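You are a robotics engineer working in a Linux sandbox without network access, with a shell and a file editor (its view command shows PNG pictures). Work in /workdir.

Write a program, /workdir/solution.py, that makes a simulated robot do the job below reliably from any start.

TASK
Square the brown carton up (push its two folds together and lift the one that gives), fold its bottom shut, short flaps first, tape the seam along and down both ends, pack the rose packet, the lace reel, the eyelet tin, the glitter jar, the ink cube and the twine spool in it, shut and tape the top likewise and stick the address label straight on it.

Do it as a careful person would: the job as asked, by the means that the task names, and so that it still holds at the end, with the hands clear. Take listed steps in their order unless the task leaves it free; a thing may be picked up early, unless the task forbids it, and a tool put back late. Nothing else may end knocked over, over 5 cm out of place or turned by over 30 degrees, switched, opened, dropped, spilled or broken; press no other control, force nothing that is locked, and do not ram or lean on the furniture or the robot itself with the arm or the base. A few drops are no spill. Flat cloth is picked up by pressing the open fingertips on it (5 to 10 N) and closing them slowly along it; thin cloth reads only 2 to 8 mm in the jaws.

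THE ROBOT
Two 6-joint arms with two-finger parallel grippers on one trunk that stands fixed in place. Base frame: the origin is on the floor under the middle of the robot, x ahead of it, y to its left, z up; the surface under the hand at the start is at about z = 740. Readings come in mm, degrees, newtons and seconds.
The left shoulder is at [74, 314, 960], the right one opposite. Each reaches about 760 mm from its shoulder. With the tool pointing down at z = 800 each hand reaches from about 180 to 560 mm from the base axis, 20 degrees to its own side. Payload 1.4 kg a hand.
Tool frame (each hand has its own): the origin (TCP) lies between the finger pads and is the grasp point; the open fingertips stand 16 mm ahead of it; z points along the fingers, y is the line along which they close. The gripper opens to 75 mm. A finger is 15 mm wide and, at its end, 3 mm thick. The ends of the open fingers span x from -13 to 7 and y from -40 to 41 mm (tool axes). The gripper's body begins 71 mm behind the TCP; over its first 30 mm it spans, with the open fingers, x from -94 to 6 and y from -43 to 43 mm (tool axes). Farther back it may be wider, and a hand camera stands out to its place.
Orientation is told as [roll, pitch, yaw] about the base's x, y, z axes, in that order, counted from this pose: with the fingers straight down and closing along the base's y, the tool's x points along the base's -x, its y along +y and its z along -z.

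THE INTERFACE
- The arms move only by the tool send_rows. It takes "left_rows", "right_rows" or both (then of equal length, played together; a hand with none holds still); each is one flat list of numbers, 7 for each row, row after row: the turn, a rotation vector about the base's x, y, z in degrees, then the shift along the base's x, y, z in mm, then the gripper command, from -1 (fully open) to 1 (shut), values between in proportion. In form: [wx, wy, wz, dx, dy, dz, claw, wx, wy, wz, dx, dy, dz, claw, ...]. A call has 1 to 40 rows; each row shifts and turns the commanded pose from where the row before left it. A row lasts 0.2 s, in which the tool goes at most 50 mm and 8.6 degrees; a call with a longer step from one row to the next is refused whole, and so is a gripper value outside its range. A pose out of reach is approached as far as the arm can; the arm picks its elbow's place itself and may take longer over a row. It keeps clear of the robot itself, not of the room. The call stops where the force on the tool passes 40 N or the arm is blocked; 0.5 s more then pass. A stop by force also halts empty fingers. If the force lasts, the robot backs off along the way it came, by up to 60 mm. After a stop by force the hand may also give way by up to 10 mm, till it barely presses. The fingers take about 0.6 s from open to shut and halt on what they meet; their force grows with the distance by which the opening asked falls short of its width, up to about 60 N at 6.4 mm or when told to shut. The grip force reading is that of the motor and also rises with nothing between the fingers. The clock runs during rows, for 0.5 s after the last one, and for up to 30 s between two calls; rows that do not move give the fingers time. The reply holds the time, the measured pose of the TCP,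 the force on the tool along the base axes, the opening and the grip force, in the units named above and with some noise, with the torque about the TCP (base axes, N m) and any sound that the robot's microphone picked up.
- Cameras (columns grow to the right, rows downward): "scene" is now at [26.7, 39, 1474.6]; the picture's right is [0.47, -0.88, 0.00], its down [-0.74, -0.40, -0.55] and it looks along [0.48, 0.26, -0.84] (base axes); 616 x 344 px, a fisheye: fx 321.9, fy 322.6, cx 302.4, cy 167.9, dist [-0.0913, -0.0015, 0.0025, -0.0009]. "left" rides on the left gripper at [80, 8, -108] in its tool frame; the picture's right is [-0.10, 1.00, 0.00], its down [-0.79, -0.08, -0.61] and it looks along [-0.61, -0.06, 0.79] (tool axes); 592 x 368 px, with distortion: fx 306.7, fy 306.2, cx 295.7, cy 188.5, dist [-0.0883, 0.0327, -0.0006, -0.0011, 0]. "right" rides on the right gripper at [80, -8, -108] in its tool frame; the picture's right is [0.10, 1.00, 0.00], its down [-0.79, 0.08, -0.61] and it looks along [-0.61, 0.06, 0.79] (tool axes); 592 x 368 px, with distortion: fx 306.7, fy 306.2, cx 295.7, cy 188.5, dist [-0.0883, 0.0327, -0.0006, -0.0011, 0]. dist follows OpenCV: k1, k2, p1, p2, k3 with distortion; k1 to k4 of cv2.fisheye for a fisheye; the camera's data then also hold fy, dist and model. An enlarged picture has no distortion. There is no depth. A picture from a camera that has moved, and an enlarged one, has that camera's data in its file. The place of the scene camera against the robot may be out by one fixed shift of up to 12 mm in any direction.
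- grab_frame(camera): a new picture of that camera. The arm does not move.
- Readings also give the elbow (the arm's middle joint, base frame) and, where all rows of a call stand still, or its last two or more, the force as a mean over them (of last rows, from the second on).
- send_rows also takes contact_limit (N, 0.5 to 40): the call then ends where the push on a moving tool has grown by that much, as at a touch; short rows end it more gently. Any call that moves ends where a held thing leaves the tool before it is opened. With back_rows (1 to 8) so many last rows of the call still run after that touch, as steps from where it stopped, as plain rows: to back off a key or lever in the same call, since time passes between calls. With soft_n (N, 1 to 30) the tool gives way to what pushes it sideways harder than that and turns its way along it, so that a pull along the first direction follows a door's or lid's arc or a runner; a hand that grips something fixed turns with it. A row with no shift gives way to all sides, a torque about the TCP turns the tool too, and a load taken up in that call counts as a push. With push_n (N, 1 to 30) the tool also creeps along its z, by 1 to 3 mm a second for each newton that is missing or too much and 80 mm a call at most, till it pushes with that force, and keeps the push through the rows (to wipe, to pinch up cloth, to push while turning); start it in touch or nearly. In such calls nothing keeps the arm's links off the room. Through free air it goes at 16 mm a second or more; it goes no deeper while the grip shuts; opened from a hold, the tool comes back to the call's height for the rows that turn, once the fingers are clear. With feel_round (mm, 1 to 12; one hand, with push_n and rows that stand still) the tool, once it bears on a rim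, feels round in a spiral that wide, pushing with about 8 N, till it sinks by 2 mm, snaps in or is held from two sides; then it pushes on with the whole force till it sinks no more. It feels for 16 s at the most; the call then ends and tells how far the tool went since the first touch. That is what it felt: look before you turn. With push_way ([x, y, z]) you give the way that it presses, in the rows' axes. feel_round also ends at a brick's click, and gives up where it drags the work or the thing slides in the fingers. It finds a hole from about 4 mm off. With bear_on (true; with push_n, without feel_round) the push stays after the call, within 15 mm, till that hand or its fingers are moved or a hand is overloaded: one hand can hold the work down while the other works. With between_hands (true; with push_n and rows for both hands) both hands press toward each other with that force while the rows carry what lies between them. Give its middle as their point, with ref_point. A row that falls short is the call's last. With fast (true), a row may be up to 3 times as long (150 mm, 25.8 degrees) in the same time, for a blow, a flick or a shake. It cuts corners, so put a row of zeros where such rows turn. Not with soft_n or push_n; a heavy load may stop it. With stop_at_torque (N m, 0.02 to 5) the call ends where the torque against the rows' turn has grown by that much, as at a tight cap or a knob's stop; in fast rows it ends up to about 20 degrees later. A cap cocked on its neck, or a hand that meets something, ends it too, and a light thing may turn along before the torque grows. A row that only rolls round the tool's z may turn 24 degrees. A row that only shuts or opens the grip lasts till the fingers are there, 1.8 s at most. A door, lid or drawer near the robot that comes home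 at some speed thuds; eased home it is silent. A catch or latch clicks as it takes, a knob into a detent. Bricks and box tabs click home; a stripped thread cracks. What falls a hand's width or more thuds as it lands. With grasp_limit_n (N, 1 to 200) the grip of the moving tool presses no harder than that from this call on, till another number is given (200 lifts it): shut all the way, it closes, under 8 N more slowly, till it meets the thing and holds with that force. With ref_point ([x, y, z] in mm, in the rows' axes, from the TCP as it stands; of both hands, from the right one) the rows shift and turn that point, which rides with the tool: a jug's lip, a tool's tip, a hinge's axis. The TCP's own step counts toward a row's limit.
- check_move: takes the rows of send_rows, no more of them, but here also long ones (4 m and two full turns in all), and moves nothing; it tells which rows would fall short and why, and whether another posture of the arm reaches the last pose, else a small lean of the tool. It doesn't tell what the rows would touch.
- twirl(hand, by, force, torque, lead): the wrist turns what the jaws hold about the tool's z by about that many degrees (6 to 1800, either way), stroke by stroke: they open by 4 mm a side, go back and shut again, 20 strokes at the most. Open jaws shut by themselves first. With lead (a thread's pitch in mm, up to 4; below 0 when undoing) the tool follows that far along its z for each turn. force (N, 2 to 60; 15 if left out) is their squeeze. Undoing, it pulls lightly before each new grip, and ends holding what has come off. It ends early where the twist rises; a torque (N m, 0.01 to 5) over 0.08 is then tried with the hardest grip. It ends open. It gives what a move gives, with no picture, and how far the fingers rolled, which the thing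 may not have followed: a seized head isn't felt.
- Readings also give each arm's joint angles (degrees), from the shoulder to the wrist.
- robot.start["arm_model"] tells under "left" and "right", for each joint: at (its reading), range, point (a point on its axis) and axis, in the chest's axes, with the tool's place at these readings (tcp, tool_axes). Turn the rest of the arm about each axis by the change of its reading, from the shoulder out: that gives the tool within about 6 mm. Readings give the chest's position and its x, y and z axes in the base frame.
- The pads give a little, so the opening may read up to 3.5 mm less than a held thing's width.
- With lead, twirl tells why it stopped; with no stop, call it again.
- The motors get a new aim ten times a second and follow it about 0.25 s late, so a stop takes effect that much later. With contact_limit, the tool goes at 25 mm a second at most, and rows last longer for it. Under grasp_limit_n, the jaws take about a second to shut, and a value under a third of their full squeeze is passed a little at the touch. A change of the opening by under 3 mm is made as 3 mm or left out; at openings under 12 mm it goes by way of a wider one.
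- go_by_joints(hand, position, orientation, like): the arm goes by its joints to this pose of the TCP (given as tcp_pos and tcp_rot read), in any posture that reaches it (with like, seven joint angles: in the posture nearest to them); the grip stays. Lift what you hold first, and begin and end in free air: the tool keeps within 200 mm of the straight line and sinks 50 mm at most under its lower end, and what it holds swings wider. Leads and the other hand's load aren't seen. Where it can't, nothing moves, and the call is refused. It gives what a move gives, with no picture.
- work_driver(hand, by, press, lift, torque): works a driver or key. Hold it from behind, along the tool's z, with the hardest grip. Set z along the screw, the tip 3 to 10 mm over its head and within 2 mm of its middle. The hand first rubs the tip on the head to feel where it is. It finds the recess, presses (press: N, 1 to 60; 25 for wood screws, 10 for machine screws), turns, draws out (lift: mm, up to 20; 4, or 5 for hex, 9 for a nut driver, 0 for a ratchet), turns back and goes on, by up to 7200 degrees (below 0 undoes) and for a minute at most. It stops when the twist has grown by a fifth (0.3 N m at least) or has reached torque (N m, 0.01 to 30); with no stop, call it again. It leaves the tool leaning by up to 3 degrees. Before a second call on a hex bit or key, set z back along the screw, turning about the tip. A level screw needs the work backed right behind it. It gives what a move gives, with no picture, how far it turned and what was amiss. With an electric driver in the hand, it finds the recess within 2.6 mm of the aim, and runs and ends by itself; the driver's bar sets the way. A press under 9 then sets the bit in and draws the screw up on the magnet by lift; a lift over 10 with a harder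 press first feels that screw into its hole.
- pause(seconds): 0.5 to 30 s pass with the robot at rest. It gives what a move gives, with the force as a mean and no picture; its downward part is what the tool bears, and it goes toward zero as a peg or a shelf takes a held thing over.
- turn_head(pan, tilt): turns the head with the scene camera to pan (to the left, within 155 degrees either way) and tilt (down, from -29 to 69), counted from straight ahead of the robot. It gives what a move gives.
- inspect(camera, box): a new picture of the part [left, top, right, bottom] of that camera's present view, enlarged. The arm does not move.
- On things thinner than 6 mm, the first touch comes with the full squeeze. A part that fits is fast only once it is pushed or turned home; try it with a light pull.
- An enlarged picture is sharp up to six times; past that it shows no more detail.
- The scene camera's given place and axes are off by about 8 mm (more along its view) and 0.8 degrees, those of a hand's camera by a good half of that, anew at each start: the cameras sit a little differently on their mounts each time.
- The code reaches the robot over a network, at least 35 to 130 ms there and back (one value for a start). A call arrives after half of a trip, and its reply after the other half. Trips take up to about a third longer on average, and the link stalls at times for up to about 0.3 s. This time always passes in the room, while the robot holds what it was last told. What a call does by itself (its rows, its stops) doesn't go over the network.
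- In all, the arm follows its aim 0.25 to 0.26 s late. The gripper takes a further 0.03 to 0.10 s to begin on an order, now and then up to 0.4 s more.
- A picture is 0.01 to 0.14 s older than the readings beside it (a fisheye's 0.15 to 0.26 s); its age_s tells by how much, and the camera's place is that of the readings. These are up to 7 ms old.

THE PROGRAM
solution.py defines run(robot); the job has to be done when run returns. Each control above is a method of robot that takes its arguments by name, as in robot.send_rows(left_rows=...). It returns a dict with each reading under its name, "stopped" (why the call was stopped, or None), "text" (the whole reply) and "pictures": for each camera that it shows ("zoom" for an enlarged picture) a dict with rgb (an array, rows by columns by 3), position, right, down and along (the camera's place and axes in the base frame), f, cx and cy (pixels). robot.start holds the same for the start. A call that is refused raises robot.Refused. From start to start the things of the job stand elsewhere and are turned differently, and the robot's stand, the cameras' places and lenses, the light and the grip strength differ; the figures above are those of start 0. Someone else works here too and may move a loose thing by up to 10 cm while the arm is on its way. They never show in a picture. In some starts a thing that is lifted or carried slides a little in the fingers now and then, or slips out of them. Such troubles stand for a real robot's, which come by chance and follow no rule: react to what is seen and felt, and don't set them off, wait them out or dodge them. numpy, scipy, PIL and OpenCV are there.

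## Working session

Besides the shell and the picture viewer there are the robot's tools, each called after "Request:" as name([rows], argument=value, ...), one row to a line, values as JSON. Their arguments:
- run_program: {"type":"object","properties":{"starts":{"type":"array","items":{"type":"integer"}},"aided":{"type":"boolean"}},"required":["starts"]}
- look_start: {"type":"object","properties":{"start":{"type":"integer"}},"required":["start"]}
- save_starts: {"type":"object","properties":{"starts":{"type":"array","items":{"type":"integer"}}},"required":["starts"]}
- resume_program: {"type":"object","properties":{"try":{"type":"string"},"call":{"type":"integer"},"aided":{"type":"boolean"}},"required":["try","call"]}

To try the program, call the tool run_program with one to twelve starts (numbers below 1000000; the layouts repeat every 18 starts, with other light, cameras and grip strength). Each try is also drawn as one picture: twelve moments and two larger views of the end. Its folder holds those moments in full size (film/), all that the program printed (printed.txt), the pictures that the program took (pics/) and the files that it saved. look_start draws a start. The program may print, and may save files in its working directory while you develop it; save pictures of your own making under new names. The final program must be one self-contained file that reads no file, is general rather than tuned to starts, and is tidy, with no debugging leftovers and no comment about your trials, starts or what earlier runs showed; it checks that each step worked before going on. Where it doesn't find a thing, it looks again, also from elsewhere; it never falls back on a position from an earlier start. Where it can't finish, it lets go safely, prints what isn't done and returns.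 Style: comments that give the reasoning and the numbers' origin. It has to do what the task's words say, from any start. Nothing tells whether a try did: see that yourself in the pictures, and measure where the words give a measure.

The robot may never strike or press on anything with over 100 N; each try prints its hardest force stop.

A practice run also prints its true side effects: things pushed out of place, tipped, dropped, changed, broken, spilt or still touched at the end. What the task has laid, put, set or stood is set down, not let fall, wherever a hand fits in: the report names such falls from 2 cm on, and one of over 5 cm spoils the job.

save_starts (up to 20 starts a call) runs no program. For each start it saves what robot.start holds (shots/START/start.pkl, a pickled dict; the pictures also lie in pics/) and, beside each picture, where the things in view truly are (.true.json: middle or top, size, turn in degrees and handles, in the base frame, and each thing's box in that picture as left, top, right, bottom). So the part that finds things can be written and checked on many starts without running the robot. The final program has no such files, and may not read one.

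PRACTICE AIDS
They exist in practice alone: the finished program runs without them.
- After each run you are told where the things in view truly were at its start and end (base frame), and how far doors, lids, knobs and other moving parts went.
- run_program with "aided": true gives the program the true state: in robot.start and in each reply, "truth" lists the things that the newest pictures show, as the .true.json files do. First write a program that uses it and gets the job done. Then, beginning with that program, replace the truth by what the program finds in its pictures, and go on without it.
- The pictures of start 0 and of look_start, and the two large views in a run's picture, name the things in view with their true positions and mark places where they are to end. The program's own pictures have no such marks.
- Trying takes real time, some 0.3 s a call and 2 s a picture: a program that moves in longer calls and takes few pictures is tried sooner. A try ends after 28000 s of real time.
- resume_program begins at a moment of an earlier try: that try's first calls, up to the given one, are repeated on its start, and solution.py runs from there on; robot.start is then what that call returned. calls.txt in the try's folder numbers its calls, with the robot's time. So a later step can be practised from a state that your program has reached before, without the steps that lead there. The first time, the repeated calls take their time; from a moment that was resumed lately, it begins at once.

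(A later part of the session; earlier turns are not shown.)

```bash
cd /workdir; dev2/lg 094_start58 200 | sed -n '/== square/,$p'; echo ======; dev2/lg 094_start47 200 | sed -n '/== room/,$p' | grep -v "@ dab\|@ set\|@ pushed\|@ longs\|@ turned\|@ landed"
```

```text
== square call 256 t500
  see 257 [401.6 -36.6] -90.6 corner 89.4 [0.4 0.5] [0.  3.3]  score 0.93 off 1 0
 ok bring 258 t500
  see 259 [401.7 -36.6] -90.5 corner 89.4 [0.4 0.5] [0.  3.4]  score 0.92 off 0 0
  @ shorts 265 t533 [299.0, -42.0, 876.0] -92.0 90 rbf=156.9 lbf=157.3 rw=89.3 lw=89.3 | l [ 2.4 -1.5  2.4] F[-1. -1.  0.] w0.0 | r [0.6 2.5 2.7] F[0. 2. 0.] w0.0
 ok fold_shorts 267 t537
  see 270 [401.7 -37.2] -90.5 corner 89.4 [92.  91.9] [-1.7  3.4]  score 0.93 off 1 0
  see 281 [391.2 -43.9] -0.5 corner 88.0 [93.6 92. ] [0.3 0.8]  score 0.93 off 4 0
 ok bring 282 t579
  look over 285 lag [-1.2  2.3  0. ] w 75.0 [435.0, -522.0, 769.0] [[342.0, -541.0, 769.0]] 1.0 0
  still tape gun True score 0.63 off 3 0
  see 301 [391.1 -44. ] -0.5 corner 87.8 [95.5 92. ] [0.5 0.7]  score 0.66 off 0 0
  @ longs 306 t636 [371.0, -138.0, 876.0] -2.0 90 bbf=90.4 fbf=90.4 rbf=95.4 lbf=95.7 rw=87.7 lw=87.7 | l [-0.6  3.  -0.9] F[3. 0. 7.] w0.0 | r [-1.9 -0.4 -1. ] F[ 0. -0.  6.] w0.0
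  see 312 [392.4 -43. ] -0.6 corner 87.2 [96.2 92.1] [51.2 51.6]  score 0.76 off 2 0
  @ longs 316 t663 [371.0, -137.0, 876.0] -2.0 90 bbf=90.3 rbf=95.4 lbf=95.7 fbf=51.4 rw=87.7 lw=87.7 | l [ 1.5  1.9 -0.8] F[ 0. -1.  5.] w0.0
  @ longs 319 t672 [371.0, -137.0, 876.0] -2.0 90 bbf=90.4 fbf=90.4 rbf=95.4 lbf=95.7 rw=87.7 lw=87.7 | l [ 1.6  1.9 -0.9] F[ 0. -0.  6.] w0.0 | r [-0.8  0.4 -0.9] F[-2. -0.  4.] w0.0
  @ astride 323 t682 [371.0, -137.0, 876.0] -2.0 90 fbf=90.4 lbf=95.7 lw=87.7 bbf=90.3 rbf=95.4 rw=87.7 | l [ 3.3 -3.3  2.9] F[ 1. -2.  9.] w75.0 | r [-0.9  0.3 -1.1] F[-0.  2.  7.] w0.0
  look over 327 lag [-0.1  3.7  0.3] w 74.8 [298.0, -359.0, 769.0] [[271.0, -450.0, 769.0]] 63.0 0
  still tape gun True score 0.74 off 2 0
  @ half 354 t737 [371.0, -137.0, 876.0] -2.0 90 lbf=95.7 lw=87.8 fbf=90.4 bbf=90.4 rbf=95.4 | l [ 2.2 -3.9  2.9] F[ 1. -0. 13.] w75.0 | r [ 0.6  0.5 -3. ] F[ 4. -1.  3.] w21.8
PRINT At 778 s: the tape gun's roller does not find the carton where it should be.
 line 2241, in tape_shut  line 2315, in tape_seam  line 2282, in roll
  @ trouble 377 t778 [378.0, -135.0, 876.0] 0.0 90 bbf=90.4 lbf=95.6 fbf=90.4 lw=87.8 rbf=95.5 | l [1.1 0.1 1.6] F[ 3. -0. 15.] w0.0 | r [12.1 -2.5 14.4] F[-1.  2. -1.] w21.9
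  see 390 [395.6 -39.9] 1.4 corner 87.9 [96.2 92.2] [86.9 91.2]  score 0.89 off 4 2
  @ longs 394 t827 [378.0, -138.0, 876.0] 0.0 90 bbf=90.4 rbf=95.5 fbf=90.4 lbf=95.6 rw=87.8 lw=87.8 | l [ 3.7  4.7 -1.4] F[-1.  2. 10.] w0.0
  @ longs 397 t836 [378.0, -138.0, 876.0] 0.0 90 fbf=90.4 bbf=90.4 rbf=95.5 lbf=95.6 rw=87.8 lw=87.8 | l [ 3.6  4.5 -1.2] F[2. 3. 8.] w0.0 | r [-0.2 -4.1 -1.4] F[-0. -4. 10.] w0.0
  @ astride 401 t846 [378.0, -135.0, 876.0] 0.0 90 fbf=90.4 lbf=95.6 lw=87.8 bbf=90.4 rbf=95.5 rw=87.8 | l [0.9 0.9 2.3] F[ 1.  3. 12.] w75.0 | r [-0.1 -1.5 -1.3] F[ 0. -1.  8.] w0.0
  look over 405 lag [0.1 2.7 0. ] w 74.8 [299.0, -359.0, 769.0] [[271.0, -450.0, 769.0]] 63.0 0
  still tape gun True score 0.73 off 2 0
  @ half 431 t901 [378.0, -137.0, 876.0] 0.0 90 lbf=95.6 lw=87.8 bbf=90.4 fbf=90.4 rbf=95.4 | l [1.9 0.2 2.7] F[-1.  2. 16.] w75.0 | r [ 4.9 -0.4 -0.4] F[ 5. -1.  6.] w21.8
PRINT At 943 s: the tape gun's roller does not find the carton where it should be.
 line 2241, in tape_shut  line 2315, in tape_seam  line 2282, in roll
  @ trouble 454 t943 [398.0, -130.0, 876.0] 6.0 90 bbf=90.4 lbf=95.6 fbf=90.4 lw=87.8 rbf=95.5 | l [-1.9  0.9  1.3] F[ 2. -1. 15.] w0.0 | r [23.  -7.6 16. ] F[-0. -1. -5.] w21.9
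  File "solution.py", line 2732, in attempt
  File "solution.py", line 1285, in attempt
  File "solution.py", line 2241, in tape_shut
  File "solution.py", line 2315, in tape_seam
  File "solution.py", line 2282, in roll
<run_path>.Trouble: the tape gun's roller does not find the carton where it should be
  @ fail 467 t979 [398.0, -130.0, 876.0] 6.0 90
== fail call 467 t979
real 1307
======
== room call 173 t345
  flat [418.5  99.5] -91.1 [422.0, 95.0, 742.0]
  @ pinned 193 t376 [424.0, 95.0, 742.0] -92.0 0 | l [ 0.3 -2.7  1.2] F[ 2. -2. 12.] w73.3 | r [1.8 0.5 1.1] F[ 0. -0.  2.] w74.9
  @ lifted 200 t386 [422.0, 102.0, 742.0] -91.0 0 rw=8.1 lw=8.1 | l [-0.7  0.1  0.8] F[ 1.  0. 13.] w73.3 | r [ 3.7 -8.1 -7.6] F[ 1. -6.  2.] w74.9
  @ lifted 208 t400 [421.0, 104.0, 742.0] -90.0 0 rw=9.1 lw=9.1 | l [-1.1  0.9  1. ] F[ 0.  1. 14.] w73.3 | r [ 1.  -6.6 -4.4] F[-2. -4.  1.] w74.9
  @ lifted 214 t413 [421.0, 105.0, 742.0] -90.0 0 rw=9.1 lw=9.1 | l [-1.2  1.4  0.9] F[ 0.  1. 13.] w73.3 | r [-0.1 -5.4 -4.6] F[ 0. -4.  0.] w74.9
PRINT At 418 s: the finger does not get under the carton's fold.
 line 1976, in erect  line 1883, in square_up  line 1786, in prime
  @ trouble 216 t418 [421.0, 106.0, 742.0] -90.0 0 | l [-1.2  1.4  0.9] F[ 1.  1. 14.] w73.3 | r [ 0.3  0.6 -0.2] F[-3.  2.  1.] w74.9
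  flat [417.2 110.3] -88.9 [421.0, 106.0, 742.0]
  drag [417.2 110.3] -88.9 [414. 100.] -90.0 (((110.0, -70, 753.0), np.float64(138.1945036660141), 40), 8)
  flat [414.  102.6] -89.5 [418.0, 98.0, 742.0]
  @ pinned 253 t490 [420.0, 98.0, 742.0] -91.0 0 | l [ 0.3 -3.3  1.3] F[ 1.  0. 16.] w73.3 | r [ 0.4 -0.6 -0.8] F[-0.  1. -0.] w74.9
  @ lifted 256 t496 [420.0, 98.0, 742.0] -91.0 0 rw=14 lw=14 | l [ 0.2 -3.2  1.3] F[ 0.  0. 15.] w73.3 | r [ 0.3 -3.  -2.6] F[-2. -2. -1.] w74.9
  @ primed 258 t500 [420.0, 98.0, 742.0] -91.0 0 rw=14 lw=14 | l [ 0.2 -3.2  1.3] F[ 0.  1. 15.] w73.3 | r [ 0.4 -3.  -2.6] F[-2. -2. -1.] w74.9
  @ stop 270 t520 [419.0, 102.0, 749.0] -91.0 4 rw=4.8 lw=4.8 | l [ 0.5 -0.4  0.8] F[1. 0. 9.] w0.0 | r [ 1.3 -2.8 -2.6] F[-0. -1. -0.] w74.9
  @ bent 303 t572 [420.0, -27.0, 747.0] -91.0 3 rw=123.9 lw=123.9 | l [ 1.3  0.5 -2.6] F[-1.  1. -0.] w0.0 | r [-0.8  4.5 -0.6] F[4. 2. 1.] w0.0
  @ alone 307 t579 [420.0, -31.0, 742.0] -92.0 0 rw=125.2 | l [-0.4  1.3 -0.7] F[-3. -1. -2.] w0.0 | r [-1.6 -0.9 -2.1] F[-1. -0.  1.] w0.0
  @ held 310 t593 [420.0, -21.0, 742.0] -92.0 0 rw=135 | l [ 0.1  1.7 -0.2] F[-0.  1. -1.] w0.0 | r [-2.2 -6.1  0.9] F[ 2. -2.  6.] w0.0
  @ freed 313 t600 [420.0, -20.0, 742.0] -92.0 0 rw=94.3 lw=94.3 | l [ 0.1  1.7 -0.2] F[ 1. -1. -0.] w0.0 | r [ 0.4 -0.  -0.6] F[ 1.  0. -0.] w0.0
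  see 317 [418.3 -16.1] -91.0 corner 94.5 [0.9 0.9] [1.9 0.1]  score 0.97 off 19 1
  @ pinched 324 t626 [420.0, -21.0, 742.0] -92.0 0 bbf=-12.9 rw=93.8 lw=93.8 | l [ 1.6 -1.8 14.8] F[ 1. -1.  2.] w3.0
  see 330 [398.4  26.5] -89.6 corner 90.4 [1.3 0.7] [0.  3.8]  score 0.96 off 7 0
 ok erect 331 t644
== square call 331 t644
  see 332 [398.6  26.5] -89.7 corner 90.5 [1.4 0.7] [0. 4.]  score 0.95 off 0 0
 ok bring 333 t644
  see 334 [398.7  26.5] -89.7 corner 90.5 [1.4 0.7] [0.  4.1]  score 0.95 off 0 0
  @ shorts 340 t677 [311.0, 22.0, 876.0] -91.0 90 lbf=156.4 rbf=158.5 rw=90.5 lw=90.5 | l [ 0.2 -3.3  2.6] F[-0. -1.  1.] w0.0 | r [1.9 0.6 1.6] F[-0.  2.  1.] w0.0
 ok fold_shorts 342 t681
  see 345 [398.6  25.8] -89.7 corner 90.4 [92. 92.] [-1.   4.2]  score 0.97 off 1 0
  see 357 [388.8  22.7] 0.3 corner 88.6 [93.5 92.1] [1.  1.8]  score 0.91 off 7 0
 ok bring 358 t722
  look over 361 lag [ 0.8 -0.4  1.3] w 74.9 [460.0, -354.0, 769.0] [[378.0, -402.0, 769.0]] 20.0 0
  still tape gun True score 0.69 off 1 0
  see 376 [388.4  22.3] 0.2 corner 87.5 [95.2 92.2] [1.2 1.5]  score 0.65 off 1 0
  see 387 [390.   21.9] 0.1 corner 87.0 [95.9 92.2] [52.  52.2]  score 0.77 off 2 0
  @ astride 398 t822 [387.0, -67.0, 876.0] -1.0 90 fbf=90.4 lbf=95.2 lw=87.7 bbf=89.9 rbf=96.4 rw=87.7 | l [ 2.  -4.1  2.9] F[ 1. -3.  9.] w74.5 | r [ 0.1 -1.2  0.9] F[ 1. -0.  8.] w0.0
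  look over 402 lag [ 0.7 -0.1  1.5] w 74.9 [313.0, -324.0, 769.0] [[288.0, -416.0, 769.0]] 65.0 0
  still tape gun True score 0.71 off 3 0
  @ half 428 t873 [387.0, -67.0, 876.0] 0.0 90 lbf=95.2 lw=87.7 fbf=90.4 bbf=90.4 rbf=96.4 | l [ 0.7 -4.4  2.8] F[ 1. -0. 15.] w74.5 | r [ 4.  -1.  -3.4] F[4. 1. 4.] w21.7
  @ near 455 t918 [390.0, -66.0, 876.0] 0.0 90 bbf=90.4 lbf=95.1 fbf=90.4 lw=87.8 rbf=96.4 | l [ 0.2 -1.5  1.5] F[ 4.  0. 17.] w0.0 | r [0.6 3.5 9.5] F[-9.  1. -0.] w22.0
  @ taped 464 t933 [390.0, -65.0, 876.0] 0.0 90 bbf=90.4 lbf=95.1 fbf=90.3 rbf=96.4 lw=87.8 | l [-2.8 -1.   0.1] F[-0. -0. -2.] w0.0 | r [ 0.6 -1.5 -4. ] F[-1. -2. -5.] w21.7
  see 473 [390.7  26.1] 1.2 corner 86.5 [95.9 92.2] [90. 90.]  score 0.76 off 4 1
  tape share 1.00 rips 18
 ok tape_shut 475 t957
== bottom call 475 t957
  see 476 [391.   26.2] 1.2 corner 86.6 [90. 90.] [90. 90.]  score 0.39 off 0 0
  tape share 1.00 rips 18
  see 495 [406.7  22.6] 0.1 corner 86.6 [90. 90.] [90.  89.3] on end score 0.67 off 16 1
  see 513 [392.6  20.3] -0.5 corner 92.5 [90. 90.] [90.6 90.1]  score 0.58 off 14 1
  tape share 0.00 rips 18
  see 516 [394.3  20.4] -0.4 corner 92.3 [0.  2.1] [1.  1.4]  score 0.93 off 2 0
 ok turn_over 517 t1046
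== over call 517 t1046
  see 518 [395.1  21. ] -0.4 corner 92.3 [0.  2.7] [0.8 1.7]  score 0.93 off 1 0
  see 530 [348.4  19.9] -89.3 corner 92.1 [1.7 1.9] [0.8 2.3]  score 1.00 off 3 1
  pick twine spool left 20 True 45.2 score 0.89 538
  see 539 [348.3  20.1] -89.2 corner 92.1 [1.9 1.6] [0.8 2.2]  score 1.00 off 0 0
  found twine spool 556 [ 3.8 60.   0. ] score 0.69
  truly | pool [ 1. 61. -3.] 0
  see 558 [348.9  20.2] -89.2 corner 92.1 [1.9 1.7] [0.7 2.5]  score 0.99 off 1 0
 ok pack 559 t1128
== spool call 559 t1128
  see 560 [348.5  20.1] -89.2 corner 92.2 [1.9 1.5] [0.7 2.3]  score 0.99 off 0 0
  pick rose packet left 5 True 51.3 score 0.75 568
  put [353. 384.]
  pick rose packet left 5 True 50.9 score 0.74 580
  see 581 [348.7  20.5] -89.3 corner 92.2 [2.1 1.5] [0.4 2.4]  score 1.00 off 0 0
  found rose packet 600 [  8.3 -58.1   0. ] score 0.73
  truly | cket [  2. -56.   0.] 0 | pool [ 1. 61. -3.] 0
  see 602 [348.2  20.2] -89.2 corner 92.2 [1.9 1.5] [0.1 2.2]  score 1.00 off 1 0
 ok pack 603 t1201
== packet call 603 t1201
  see 604 [348.5  20.5] -89.3 corner 92.2 [2.1 1.5] [-0.8  2.3]  score 0.99 off 0 0
  pick glitter jar left 0 True 44.1 score 0.80 612
  see 613 [348.2  20.3] -89.3 corner 92.2 [2.  1.4] [-1.4  2.2]  score 0.99 off 0 0
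  found glitter jar 625 [-8.   2.1  0. ] score 0.56
  truly | cket [  2. -57.   0.] 0 |  jar [-12.    2.   -3.5] 0 | pool [ 1. 61. -3.] 0
  see 627 [348.6  20.7] -89.3 corner 92.2 [0.6 1.4] [-1.9  2.4]  score 0.99 off 1 0
 ok pack 628 t1241
== jar call 628 t1241
  see 629 [348.3  20.5] -89.2 corner 92.1 [0.4 1.4] [-3.   2.3]  score 0.99 off 0 0
  pick ink cube left 20 True 49.8 score 0.52 637
  see 638 [348.1  20.4] -89.3 corner 92.2 [0.4 1.5] [-3.6  2.2]  score 0.98 off 0 0
  found ink cube 650 [36.6  5.6  0. ] score 0.38
  truly | cket [  3. -59.   0.] 0 | cube [30.  9.  0.] 4 |  jar [-17.    3.   -3.5] 0 | pool [ 1. 61. -3.] 0
  see 652 [347.7  20. ] -89.2 corner 92.1 [0.2 1.7] [-4.6  3.1]  score 0.99 off 1 0
 ok pack 653 t1285
== cube call 653 t1285
  see 654 [347.8  19.9] -89.2 corner 92.1 [0.2 1.7] [-5.2  3.1]  score 0.99 off 0 0
  pick eyelet tin left 0 True 51.3 score 0.81 663
  see 664 [347.8  19.9] -89.2 corner 92.0 [0.2 1.7] [-5.5  3.1]  score 0.99 off 0 0
  found eyelet tin 677 [-2.  31.5  0. ] score 0.87
  truly | cket [  3. -59.   0.] 0 |  tin [-6. 33. 35.] 2 | cube [30.  9.  0.] 4 |  jar [-17.    3.   -3.5] 0 | pool [ 1. 61. -3.] 0
  see 679 [347.8  19.9] -89.2 corner 92.0 [0.2 1.8] [-5.7  3.1]  score 0.98 off 0 0
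 ok pack 680 t1326
== tin call 680 t1326
  see 681 [347.8  19.9] -89.2 corner 92.0 [0.2 1.7] [-5.8  3.2]  score 0.99 off 0 0
  pick lace reel left 5 True 53.2 score 0.73 689
  see 690 [347.8  19.9] -89.2 corner 92.0 [0.2 1.8] [-5.9  3.2]  score 0.99 off 0 0
  found lace reel 702 [ -1.  -35.5   0. ] score 0.71
  truly | cket [  3. -59.   0.] 0 | reel [ -6. -32.  35.] 2 |  tin [-6. 33. 35.] 2 | cube [30.  9.  0.] 4 |  jar [-17.    3.   -3.5] 0 | pool [ 1. 61. -3.] 0
  see 704 [347.8  19.9] -89.2 corner 92.0 [0.2 1.8] [-5.8  3.1]  score 0.99 off 0 0
 ok pack 705 t1366
== reel call 705 t1366
  see 706 [347.8  19.9] -89.2 corner 92.0 [0.2 1.7] [-5.9  3.2]  score 0.99 off 0 0
 ok bring 707 t1366
  see 708 [347.8  19.8] -89.1 corner 92.0 [0.1 1.8] [-5.9  3.1]  score 0.99 off 0 0
  @ shorts 714 t1398 [261.0, 14.0, 792.0] 90.0 90 rtf=156.4 ltf=160.4 lw=87.8 rw=87.8 lbf=89.9 rbf=89.9 bbf=90.2 | l [ 3.2 -1.2  4.8] F[ 1. -3.  1.] w0.0 | r [ 2.1  0.5 -0.7] F[-1.  1.  2.] w0.0
 ok fold_shorts 716 t1402
  see 719 [348.   19.9] -89.2 corner 92.0 [92. 92.] [-5.   3.3]  score 0.95 off 0 0
  see 731 [402.1  24.9] -1.8 corner 92.1 [92.  91.9] [-0.3  1.2]  score 0.92 off 6 2
 ok bring 732 t1443
  see 734 [402.   23.9] -1.9 corner 92.2 [92.  91.9] [0.4 0.5]  score 0.73 off 1 0
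  see 745 [402.1  23.6] -1.9 corner 92.1 [92.  91.9] [51.7 51.4]  score 0.76 off 0 0
  @ astride 756 t1507 [403.0, -67.0, 792.0] 177.0 90 ftf=90.4 rtf=95.1 rw=87.8 btf=88.8 ltf=97.7 fbf=90 rbf=89.8 | l [2.2 2.  5. ] F[ 2. -3.  4.] w74.9 | r [-0.2 -1.1  1.1] F[ 0. -4. 12.] w0.0
  look over 760 lag [-0.4  0.3 -0.2] w 74.9 [314.0, -325.0, 769.0] [[289.0, -417.0, 769.0]] 64.0 0
  still tape gun True score 0.71 off 3 0
  @ half 784 t1557 [403.0, -67.0, 792.0] 177.0 90 rtf=95.1 rw=87.8 btf=90.4 ftf=90.5 rbf=89.7 bbf=90 | l [1.1 1.4 3.8] F[-1.  0. 13.] w74.9 | r [ 2.  -2.  -5.4] F[5. 2. 3.] w21.7
  @ near 811 t1603 [407.0, -64.0, 793.0] 178.0 90 btf=90.4 rtf=95.1 bbf=90 ftf=90.4 rw=87.8 rbf=89.7 | l [2.3 3.3 1.6] F[ 3. -4. 13.] w0.0 | r [-1.1  3.9  7.6] F[-8. -1. -1.] w22.0
  @ taped 820 t1618 [407.0, -64.0, 793.0] 178.0 90 btf=90.4 rtf=95.1 ftf=90.4 ltf=97.6 rw=87.7 bbf=89.9 | l [-0.7  2.1  4.1] F[ 1. -0. -2.] w0.0 | r [-0.4 -2.7 -5.9] F[-1.  0. -5.] w21.7
  see 829 [404.1  27.5] -1.1 corner 92.3 [92.  91.9] [89.9 90. ]  score 0.84 off 4 1
  tape share 1.00 rips 40
 ok tape_shut 831 t1641
== top call 831 t1641
  look over 834 lag [-2.1 -0.8  0.2] w 74.9 [315.0, -325.0, 769.0] [[289.0, -417.0, 769.0]] 64.0 0
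  still tape gun True score 0.70 off 2 0
 ok return_gun 848 t1675
== gun call 848 t1675
  see 849 [404.2  27.6] -1.1 corner 92.3 [92.  91.9] [89.8 90. ]  score 0.85 off 0 0
  @ label 858 t1692 [407.0, -64.0, 793.0] 178.0 90 lw=87.7 ltf=97.6 lbf=89.7 ftf=90.4 fbf=89.9 | r [ 4.1  0.6 10.1] F[-4.  0.  5.] w0.4
  see 870 [401.5  26.9] -1.6 corner 92.4 [92.  91.9] [89.8 90. ]  score 0.86 off 3 1
 ok stick_label 904 t1770
== label call 904 t1770
== show call 906 t1775
real 2368
```

View /workdir/runs/094_start47/film.png

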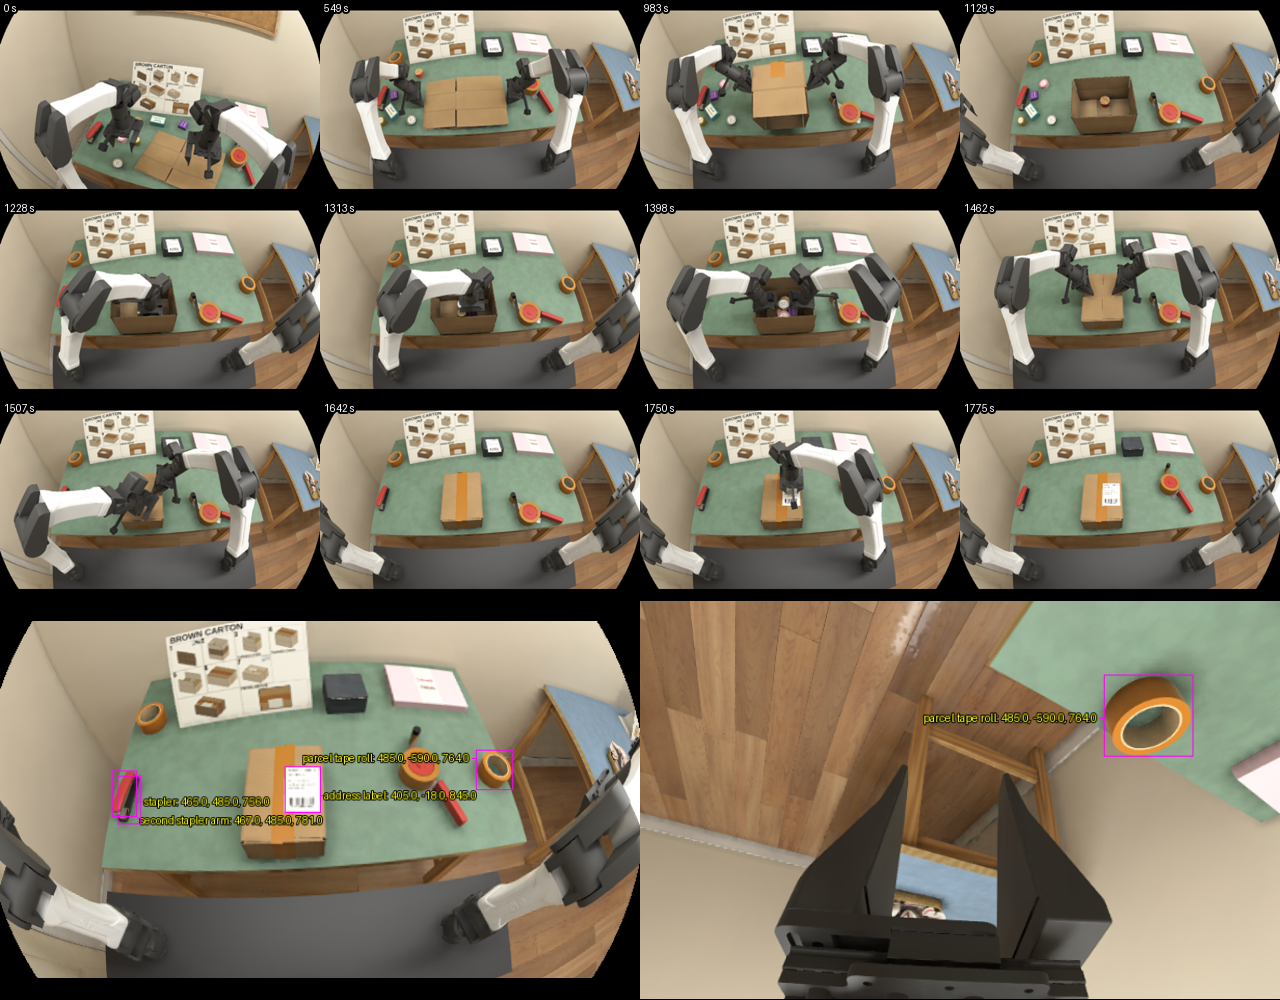

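```bash
cd /workdir; ls; ls src dev2; wc -l src/*.py; ls runs | tail -20
```

```text
__pycache__
dev
dev2
pics
runs
shots
solution.py
src
start0
dev2:
10_flat_before_ledge.py.txt
10_flat_ledge.py.txt
S
c1.py
c2.py
c3.py
c4.py
c5.py
c6.py
c7.py
c8.py
d1.py
d2.py
e.py
ed.py
k1.py
lay.py
lg
lib.py
mk.py
mk.sh
off.py
p1.py
p2.py
s1.py
s2.py
sim.py
spy.py
stage.py
sv.py
t1.py
t2.py
t3.py
v.py
w1.py
w2.py
w3.py
w4.py

src:
01_head.py
02_arm.py
03_rig.py
04_view.py
05_carton.py
06_eyes.py
07_things.py
08_setup.py
09_handling.py
10_flat.py
11_fold.py
12_tape.py
13_pack.py
14_label.py
15_job.py
   131 src/01_head.py
   207 src/02_arm.py
   251 src/03_rig.py
    84 src/04_view.py
    83 src/05_carton.py
   268 src/06_eyes.py
   242 src/07_things.py
    99 src/08_setup.py
   257 src/09_handling.py
   295 src/10_flat.py
   181 src/11_fold.py
   228 src/12_tape.py
   203 src/13_pack.py
    72 src/14_label.py
    42 src/15_job.py
  2643 total
088_start5
089_start22
089_start26
090_start29
090_start40
091_start20
091_start21
091_start24
091_start25
091_start27
091_start28
091_start30
091_start31
091_start33
091_start34
092_start47
092_start58
093_start47
094_start47
094_start58
```

```bash
cd /workdir; cat src/12_tape.py
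```

```text
# --------------------------------------------------------------------------------- taping

# In the gun's frame (u from the handle to the roller, v to the blade's side, z up as it lies).
ROLLER, ROLLER_RADIUS = vec(234, -33, 0), 12.5
GUN_MIDDLE, GUN_WEIGHT = vec(125, 10, -5), 4.8
GUN_BALLS = vec((-45, 0, 0, 18), (0, 0, 0, 18), (55, 30, 0, 30), (127, 28, 0, 56), (185, -15, 0, 38), (228, -22, 0, 36))
HANDLE_HEIGHT = TABLE + 29


class GunGrip:
    """How the right hand holds the gun's handle: `along` it, and leaning toward the roller."""

    def __init__(self, along, lean, camera_side):
        self.camera_side = camera_side
        self.axes = tool_axes(vec(sin(lean), 0, -cos(lean)), camera_side * EX)
        self.tip = along * EX + TIP_AHEAD * self.axes[:, 2]

    def at(self, origin, axes, borne=1):
        aim = Aim(origin + axes @ self.tip, axes @ self.axes)
        return aim.pushing(borne * GUN_WEIGHT * EZ, origin + axes @ GUN_MIDDLE)

    def lying(self, place, lift=0, borne=0):
        return self.at(place(0, 0, HANDLE_HEIGHT + lift), place.axes, borne)

    def rolling(self, roller, axes, force=ZERO):
        return self.at(roller - axes @ ROLLER, axes).pushing(force, roller)

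    def gun_in(self, pose):
        """The gun's origin and axes, given the hand's pose."""
        axes = pose.axes @ self.axes.T
        return pose.tip - axes @ self.tip, axes

    def cargo(self):
        return np.c_[(GUN_BALLS[:, :3] - self.tip) @ self.axes, GUN_BALLS[:, 3]]


# Taping needs the camera toward the roller, and for that the gun has to lie turned to the left.
# As it lies at first it takes another grip, more upright the nearer it is to the base plate.
TAPING_GRIP = GunGrip(40, 22, 1)
CARRYING_GRIPS = [GunGrip(30, lean, -1) for lean in (25, 12, 0, -10, 35)]


class Taping(Folding):
    """Handles the tape gun.  It is drawn toward the robot, nose down."""

    gun_home = gun_rest = None        # where it belongs, and where it waits between the seams
    passes = 0                        # over the seam in hand

    def gun_ease(self, grip, place):
        return self.fits(self.right, [grip.lying(place), grip.lying(place, 90), grip.lying(place, 45, 1)], 56, [self.gun.name])

    def carrying_grip(self, *places):
        return max(CARRYING_GRIPS, key=lambda grip: min(12, *(self.gun_ease(grip, place) for place in places)))

    def choose_gun_rest(self, carrying):
        """A free place beside the work where both grips reach the gun."""
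        terrain, rated = self.rig.terrain, []
        for x, y, yaw in grid(np.arange(250, 400, 15), np.arange(-500, -360, 15), (55, 65, 75)).reshape(-1, 3):
            place = Place(vec(x, y, 0), yaw)
            centres = place(0, 0, TABLE + 10) + GUN_BALLS[:, :3] @ place.axes.T
            room = min((terrain.distance(centres) - GUN_BALLS[:, 3]).min(),
                       (norm((centres - self.work)[:, :2]) - GUN_BALLS[:, 3]).min() - 150,     # the turning carton
                       terrain.read(terrain.to_edge, centres[3:]).min() - 25)
            if room > 3:
                rated.append((min(room, 15, *(self.gun_ease(grip, place) for grip in (carrying, TAPING_GRIP)))
                              - norm(place.centre - vec(300, -410, 0)) / 50 - abs(yaw - 65) / 10, place))
        rating, place = max(rated, key=lambda pair: pair[0], default=(-9, None))
        if rating < -2:
            raise Trouble("there is no room to lay the tape gun ready")
        return place

    def take_gun(self, grip):
        rig, arm, gun = self.rig, self.right, self.gun
        # The fingers hide the gun from the hand's camera unless the hand stands off to that side.
        for _ in range(3):
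            rig.travel(arm, grip.lying(gun.place, 135).shifted(70 * grip.camera_side * gun.place.u + 20 * gun.place.v), FULL_OPEN)
            self.look("over")
            if self.still_there(arm, gun):
                break
        if self.gun_ease(grip, gun.place) < -3:
            raise Trouble("the tape gun has been moved out of this grip's reach")
        arm.jaws = 56
        rig.move(arm, grip.lying(gun.place, 80), grip.lying(gun.place, 40), step=20)
        rig.settle(arm, within=1)
        rig.move(arm, grip.lying(gun.place))
        rig.settle(arm, within=1.5)
        if not 18 < rig.grip(arm, 0) < 26:
            rig.grip(arm, 56)
            raise Trouble("the fingers missed the tape gun's handle")
        rig.move(arm, grip.lying(gun.place, 3, 1), grip.lying(gun.place, 60, 1), step=8, rest=1)
        arm.take(grip.cargo(), functools.partial(self.lay_gun, grip, gun.place))
        rig.obstacles[gun.name] = []

    def lay_gun(self, grip, place):
        rig, arm = self.rig, self.right
        rig.travel(arm, grip.lying(place, 60, 1))
        rig.move(arm, grip.lying(place, 12, 1))
        rig.settle(arm, within=1.5)
        rig.move(arm, grip.lying(place, 0, 1), grip.lying(place), step=3)
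        rig.grip(arm, 56)
        arm.release()
        rig.move(arm, grip.lying(place, 90), step=20)
        self.note(self.gun, place)

    def lay_gun_ready(self):
        self.look_for(self.gun)
        if self.gun_home and self.gun.place.off(self.gun_rest)[0] < 25 and self.gun_ease(TAPING_GRIP, self.gun.place) > 2:
            return
        grip = self.carrying_grip(self.gun.place)
        self.gun_rest = self.choose_gun_rest(grip)
        self.take_gun(grip)
        self.gun_home = self.gun_home or self.gun.place
        self.lay_gun(grip, self.gun_rest)
        self.look_for(self.gun)

    def return_gun(self):
        self.look_for(self.gun)
        grip = self.carrying_grip(self.gun.place, self.gun_home)
        self.take_gun(grip)
        self.lay_gun(grip, self.gun_home)
        self.look_for(self.gun)
        distance, twist = self.gun.place.off(self.gun_home)
        if distance > 25 or twist > 10:
            raise Trouble("the tape gun is not back in its place")

    def tape_shut(self, centre):
        """Folds the long flaps and tapes them; False if both jam on the short ones."""
        rig, grip = self.rig, TAPING_GRIP
        self.lay_gun_ready()
        folded = self.see_longs()
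        if max(folded.values()) < 30:
            self.crease_longs()
            folded = self.see_longs()
        if max(folded.values()) < 30:
            return False
        if min(folded.values()) > 30:
            self.slide_to(centre)
        self.hold_shut(folded)
        self.take_gun(grip)
        rips, self.passes = rig.heard("rip"), self.passes + 1
        self.tape_seam(grip)
        self.lay_gun(grip, self.gun_rest)
        self.see_carton()
        # New tape rips off its roll audibly every 20 mm: 12 times along the seam, 3 down each end.
        if self.taped_share() < 0.9 or (self.passes == 1 and rig.heard("rip") - rips < 18):
            raise Trouble("the tape did not take hold all the way")
        self.passes = 0
        return True

    def taped_share(self):
        """On how much of the upper seam the scene camera sees tape, which is yellower than the flaps."""
        place = self.seam()
        points = place.centre + grid(np.arange(-108, 109, 9), (-8, 8, -60, 60), [self.carton.top])[:, :, 0] @ place.axes.T
        view = self.eyes.take(around=[place(u, v, self.carton.top) for u in (-140, 140) for v in (-110, 110)])
        yellow = self.eyes.hues(view, sample(view.rgb, view.pixels(points)))[..., 1]
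        return np.mean(yellow[:, :2].min(1) - np.median(yellow[:, 2:]) > 0.17)

    def look(self, word):
        pass

    def beside_tape(self, above, force=0):
        """The shut left hand on the left long flap, clear of the gun."""
        place = self.seam()
        return Aim(place(-40, 60, self.carton.top + 3 + above), leaning(-place.v, 46, -place.u)).pushing(-force * EZ)

    def tape_seam(self, grip):
        rig, left, right, place = self.rig, self.left, self.right, self.seam()
        wall, top = LENGTH / 2 + BOARD + ROLLER_RADIUS, ROLLER_RADIUS
        rolling = 9 if self.passes == 1 else 12     # N on the roller; tape takes hold from about 6 N
        drift = np.zeros((2, 3))      # a shift and a turn that keep the roller on its track

        def roll(u, z, slope, force=(0, 0), step=4):
            roller, push = place(u, 0, self.carton.top + z), force[0] * place.u + force[1] * EZ
            axes = spin(drift[1]) @ place.axes @ turn(EY, slope) @ turn(EX, 90)
            rig.follow({right: [grip.rolling(roller + drift[0], axes, push)],
                        left: [hold.pushing(-0.7 * force[0] * place.u)]}, step=step)
            origin, axes = grip.gun_in(right.pose)
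            missing = roller - origin - axes @ ROLLER
            if right.width < 15:
                raise Trouble("the tape gun slipped out of the fingers")
            if norm(missing) > 25:                              # it keeps within 10 mm
                raise Trouble("the tape gun's roller does not find the carton where it should be")
            drift[0] = np.clip(drift[0] + 0.5 * (missing - push * (missing @ push) / (push @ push + 1e-9)), -12, 12)
            drift[1] = np.clip(drift[1] + 0.5 * np.degrees(np.cross(axes[:, 2], -place.v)), -5, 5)
            self.rolled(grip, u, z, slope, force, drift.ravel())

        hold = left.aim.pushing(-6 * EZ)
        rig.travel(right, grip.rolling(place(120, -130, self.carton.top + 40), place.axes @ turn(EY, 66) @ turn(EX, 90)))
        for u, z, slope in ((135, 36, 70), (160, 10, 73), (152, -54, 75)):
            roll(u, z, slope, step=15)
        roll(wall, -54, 75, (-3, 0))
        for z in (-54, -46, -36, -26, -14):
            roll(wall, z, 75, (-rolling, 0))
        # The end walls jut out under the flaps, and a roller that cuts a corner gets caught there.
        roll(wall, -12, 75, (-1, 0))
        roll(wall + 3, 18, 73, step=6)
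        roll(106, 20, 72, step=6)
        roll(106, top, 72, (0, -4))
        for u in (104, 90, 76, 62):
            roll(u, top, 72, (0, -rolling))
        self.mark("half")
        # The tape holds the flaps now, and the left hand makes way.
        rig.lift_off(left, 20 * EZ + 12 * place.v)
        left.jaws = 0
        rig.move(left, left.aim.shifted(50 * place.v), self.beside_tape(20), self.beside_tape(6), step=10)
        rig.bear(left, self.beside_tape(0), -20 * EZ)
        hold = left.aim
        for u in np.linspace(48, -108, 12):
            roll(u, top, np.interp(u, (-108, 60), (40, 72)), (0, -rolling), 5)
        roll(-112, top, 40, (0, -1))
        roll(-wall - 4, 14, 40, step=6)
        roll(-wall - 10, -18, 40, step=6)
        roll(-wall, -17, 40, (3, 0))
        for z in (-14, -22, -32, -42, -52):
            roll(-wall, z, 42, (rolling, 0))
        self.mark("near")
        # Raising the handle brings the blade down on the tape.
        for slope in (48, 54, 60):
            roll(-wall, -52, slope, (5, 0))
        for u, z in ((-150, -50), (-165, -20), (-165, 40)):
            roll(u, z, 62, step=8)
        rig.lift_off(left, 60 * EZ + 40 * place.v)
        self.mark("taped")

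    def rolled(self, *a):
        pass
```

```bash
cd /workdir; grep -n "roll\|trouble\|Trouble\|==" runs/094_start58/out.txt | cut -c1-220 | sed -n 1,120p
```

```text
3:== find call 78 t138
10:  @ trouble 101 t198 [413.0, -99.0, 742.0] -98.0 0 | r [0. 0. 0.] F[-1. -2. -1.] w19.4
32:== room call 161 t316
59:== square call 256 t500
118:PRINT At 778 s: the tape gun's roller does not find the carton where it should be.
119: line 2241, in tape_shut  line 2315, in tape_seam  line 2282, in roll
120:  @ trouble 377 t778 [378.0, -135.0, 876.0] 0.0 90 bbf=90.4 lbf=95.6 fbf=90.4 lw=87.8 rbf=95.5 | l [1.1 0.1 1.6] F[ 3. -0. 15.] w0.0 | r [12.1 -2.5 14.4] F[-1.  2. -1.] w21.9
162:PRINT At 943 s: the tape gun's roller does not find the carton where it should be.
163: line 2241, in tape_shut  line 2315, in tape_seam  line 2282, in roll
164:  @ trouble 454 t943 [398.0, -130.0, 876.0] 6.0 90 bbf=90.4 lbf=95.6 fbf=90.4 lw=87.8 rbf=95.5 | l [-1.9  0.9  1.3] F[ 2. -1. 15.] w0.0 | r [23.  -7.6 16. ] F[-0. -1. -5.] w21.9
169:  File "solution.py", line 2282, in roll
170:<run_path>.Trouble: the tape gun's roller does not find the carton where it should be
172:== fail call 467 t979
```

```bash
cd /workdir; ls runs/094_start58 | head -100; cat dev2/stage.py
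```

```text
c242.pkl
c242.png
c255.pkl
c255.png
c257.pkl
c257.png
c259.pkl
c259.png
c270.pkl
c270.png
c281.pkl
c281.png
c301.pkl
c301.png
c312.pkl
c312.png
c390.pkl
c390.png
calls.txt
film
film.png
h285.pkl
h285_over.png
h327.pkl
h327_over.png
h405.pkl
h405_over.png
k_fail.pkl
k_find.pkl
k_room.pkl
k_square.pkl
m101_trouble.png
m179_pinned.png
m184_lifted.png
m186_primed.png
m195_stop.png
m198_push.png
m200_push.png
m203_push.png
m208_push.png
m210_push.png
m212_push.png
m214_push.png
m216_push.png
m218_push.png
m220_push.png
m222_push.png
m228_bent.png
m232_alone.png
m235_held.png
m238_freed.png
m243_seen.png
m249_pinched.png
m256_seen.png
m258_seen.png
m260_seen.png
m265_shorts.png
m271_seen.png
m282_seen.png
m302_seen.png
m306_longs.png
m313_seen.png
m316_longs.png
m319_longs.png
m323_astride.png
m354_half.png
m377_trouble.png
m391_seen.png
m394_longs.png
m397_longs.png
m401_astride.png
m431_half.png
m454_trouble.png
m467_fail.png
out.txt
pics
printed.txt
solution.py
survey.pkl
TRIES=2
ABBR=lambda n:''.join(w[0] for w in n.split()[2:])
_follow=Rig.follow
def follow(s,paths,**k):
    try: return _follow(s,paths,**k)
    finally:
        if VERBOSE[0]: log('    f',s.robot.n,*[f'{a.name[0]} {a.aim.tip} F{a.aim.force} lag{a.lag} read{vec(*s.reply[a.name+"_wrist_force"]).round()} w{a.width}' for a in paths],*s.sounds[follow.n:]); follow.n=len(s.sounds)
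follow.n=0; Rig.follow=follow; VERBOSE=[False]
def loud(f):
    def g(j):
        VERBOSE[0]=True
        try: f(j)
        finally: VERBOSE[0]=False
    return g
class Dev(TOP):
    pics=0
    def mark(s,word):
        spy=s.rig.robot
        if not spy.truth: log('  @',word,spy.n); return
        r=spy.grab_frame(camera='scene'); cv2.imwrite(f'm{spy.n:03d}_{word}.png',r['pictures']['scene']['rgb'][...,::-1]); c=spy.now.get('brown carton')
        log('  @',word,spy.n,'t%.0f'%spy.clock,*((c['centre'],c['yaw'],c['tilt']) if c else ()),*['%s=%g'%(ABBR(k),t['now']) for k,t in spy.now.items() if k.startswith('brown carton') and 'now' in t and abs(t['now'])>2 and k[13:]!='back wall'],
            *[f'| {a.name[0]} {a.lag} F{vec(*s.rig.reply[a.name+"_wrist_force"]).round()} w{a.width}' for a in s.rig.arms if np.abs(a.joints-PARKED).max()>6])
    def see_flat_carton(s):
        p=super().see_flat_carton(); log('  flat',p.centre[:2],round(p.yaw,1),s.rig.robot.now.get('brown carton',{}).get('centre')); return p
    def see_carton(s,*a,**k):
        expected=s.carton
        try: c=super().see_carton(*a,**k)
        finally:
            if hasattr(s.eyes,'seen'):
                v,px,good=s.eyes.seen; im=v.rgb.copy()
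                for p,g in zip(px,good): cv2.circle(im,(int(p[0]+.5),int(p[1]+.5)),1,(0,255,255) if g else (255,0,0),-1)
                cv2.imwrite(f'c{s.rig.robot.n:03d}.png',im[...,::-1]); pickle.dump(freeze(dict(view=v,expected=expected,a=a,hues=s.eyes.table_hues,q=[x.reading for x in s.rig.arms])),open(f'c{s.rig.robot.n:03d}.pkl','wb')); del s.eyes.seen
        log('  see',s.rig.robot.n,c.place.centre[:2],'%.1f corner %.1f'%(c.place.yaw,c.corner),vec(*c.short),vec(*c.long),'on end'*c.on_end,'score %.2f'%s.eyes.score,'off %.0f %.0f'%expected.place.off(c.place)); s.mark('seen'); return c
    def pick(s,g):
        ok=super().pick(g); log('  pick',g.thing.name,g.arm.name,g.pitch,ok,g.arm.width,'score %.2f'%s.eyes.score,s.rig.robot.n); return ok
    def attempt(s,step,*a,**k):
        r=super().attempt(step,*a,tries=TRIES); log(' ok',step.__name__,s.rig.robot.n,'t%.0f'%s.rig.robot.clock); return r
    def withdraw(s):
        log(*[l.strip()[19:60] for l in traceback.format_exc().splitlines() if l.startswith('  File')][1:]); s.mark('trouble'); super().withdraw()
    def still_there(s,arm,thing):
        old=thing.place; ok=super().still_there(arm,thing)
        if not ok or thing is s.gun: log('  still',thing.name,ok,'score %.2f'%s.eyes.score,'off %.0f %.0f'%old.off(thing.place))
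        return ok
    def survey(s):
        super().survey(); pickle.dump(freeze(s.view),open('survey.pkl','wb'))
    def taped_share(s):
        r=super().taped_share(); log('  tape share %.2f'%r,'rips',s.rig.heard('rip')); return r
    def put(s,g,p): super().put(g,p); log('  put',p.centre[:2])
    def drag(s,arm,a,b,*k): log('  drag',a.centre[:2],round(a.yaw,1),b.centre[:2],round(b.yaw,1),k); loud(lambda j:TOP.drag(s,arm,a,b,*k))(s)
def print(*a): log('PRINT',*a)
def checkpoint(job,name):
    drop=lambda d,*k:{a:b for a,b in d.items() if a not in k}
    e=drop(vars(job.eyes),'seen'); e['latest']={}
    S=dict(job=drop(vars(job),'views','view'),rig=drop(vars(job.rig),'reply'),eyes=e,arms=[vars(a) for a in job.rig.arms],n=job.rig.robot.n,name=name,truth=job.rig.robot.truth)
    pickle.dump(freeze(S),open(f'k_{name}.pkl','wb')); log('==',name,'call',S['n'],'t%.0f'%job.rig.robot.clock)
def play(robot,stages):
    spy=Spy(robot); job=Dev(spy); t0=time.time(); first=0
    if STATE: import zlib; D=restore(job,pickle.loads(zlib.decompress(base64.b64decode(STATE)))); spy.n=D['n']
    stages=stages(job)
    if STATE:
        first=[k for k,_ in stages].index(FIRST) if FIRST else [k for k,_ in stages].index(D['name'])+1
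    try:
        for name,f in stages[first:]:
            f(job); checkpoint(job,name)
            if name==LAST: break
    except Exception: log('\n'.join([l[:200] for l in traceback.format_exc().splitlines() if l.startswith('  File') or not l.startswith(' ')][-6:])); job.mark('fail'); checkpoint(job,'fail')
    log('real %.0f'%(time.time()-t0))
def _look(s,word):
    v=s.eyes.take(s.right); n=s.rig.robot.n; cv2.imwrite(f'h{n:03d}_{word}.png',v.rgb[...,::-1]); t=s.rig.robot.now.get('red tape gun')
    pickle.dump(freeze(dict(view=v,pose=s.right.pose,gun=t,hues=s.eyes.table_hues)),open(f'h{n:03d}.pkl','wb'))
    log('  look',word,n,'lag',s.right.lag,'w',s.right.width,*((t['centre'],t['handles'],t['yaw'],t['tilt']) if t else ()))
def _rolled(s,grip,u,z,e,F,drift):
    O,G=grip.gun_in(s.right.pose); p=s.seam(); d=(O+G@ROLLER-p(0,0,s.carton.top))@p.axes; r=s.rig
    log('   %3d %6.1f %5.1f %2d %-8s-> u %6.1f v %4.1f z %5.1f e %4.1f'%(r.robot.n,u,z,e,F,*d,np.degrees(np.arcsin(-G[2,0]))),drift,'L',s.left.lag.round(),*[l.split('heard')[1] for l in r.sounds[_rolled.n:]]); _rolled.n=len(r.sounds)
_rolled.n=0; Dev.look=_look; Dev.rolled=_rolled
def _packed(s,thing,v,found):
    n=s.rig.robot.n; cv2.imwrite(f'p{n:03d}.png',v.rgb[...,::-1]); box=s.crosswise(); T=s.rig.robot.now
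    pickle.dump(freeze(dict(view=v,box=box,truth=T,hues=s.eyes.table_hues,name=thing.name)),open(f'p{n:03d}.pkl','wb'))
    c=T.get('brown carton inside'); log('  found',thing.name,n,found and (found.centre-box.centre)@box.axes,'score %.2f'%s.eyes.score)
    if c: o=Place(vec(*(c.get('centre') or c.get('top'))),-90+wrap(c['yaw']+90,180)); log('  truly',*[f"| {i.name[-4:]} {(vec(*T[i.name]['centre'])-o(0,0,FLOOR+i.height/2))@o.axes} {T[i.name]['tilt']}" for i in s.items if i.name in T and norm((T[i.name]['centre']-o.centre)[:2])<130])
Dev.packed=_packed
```

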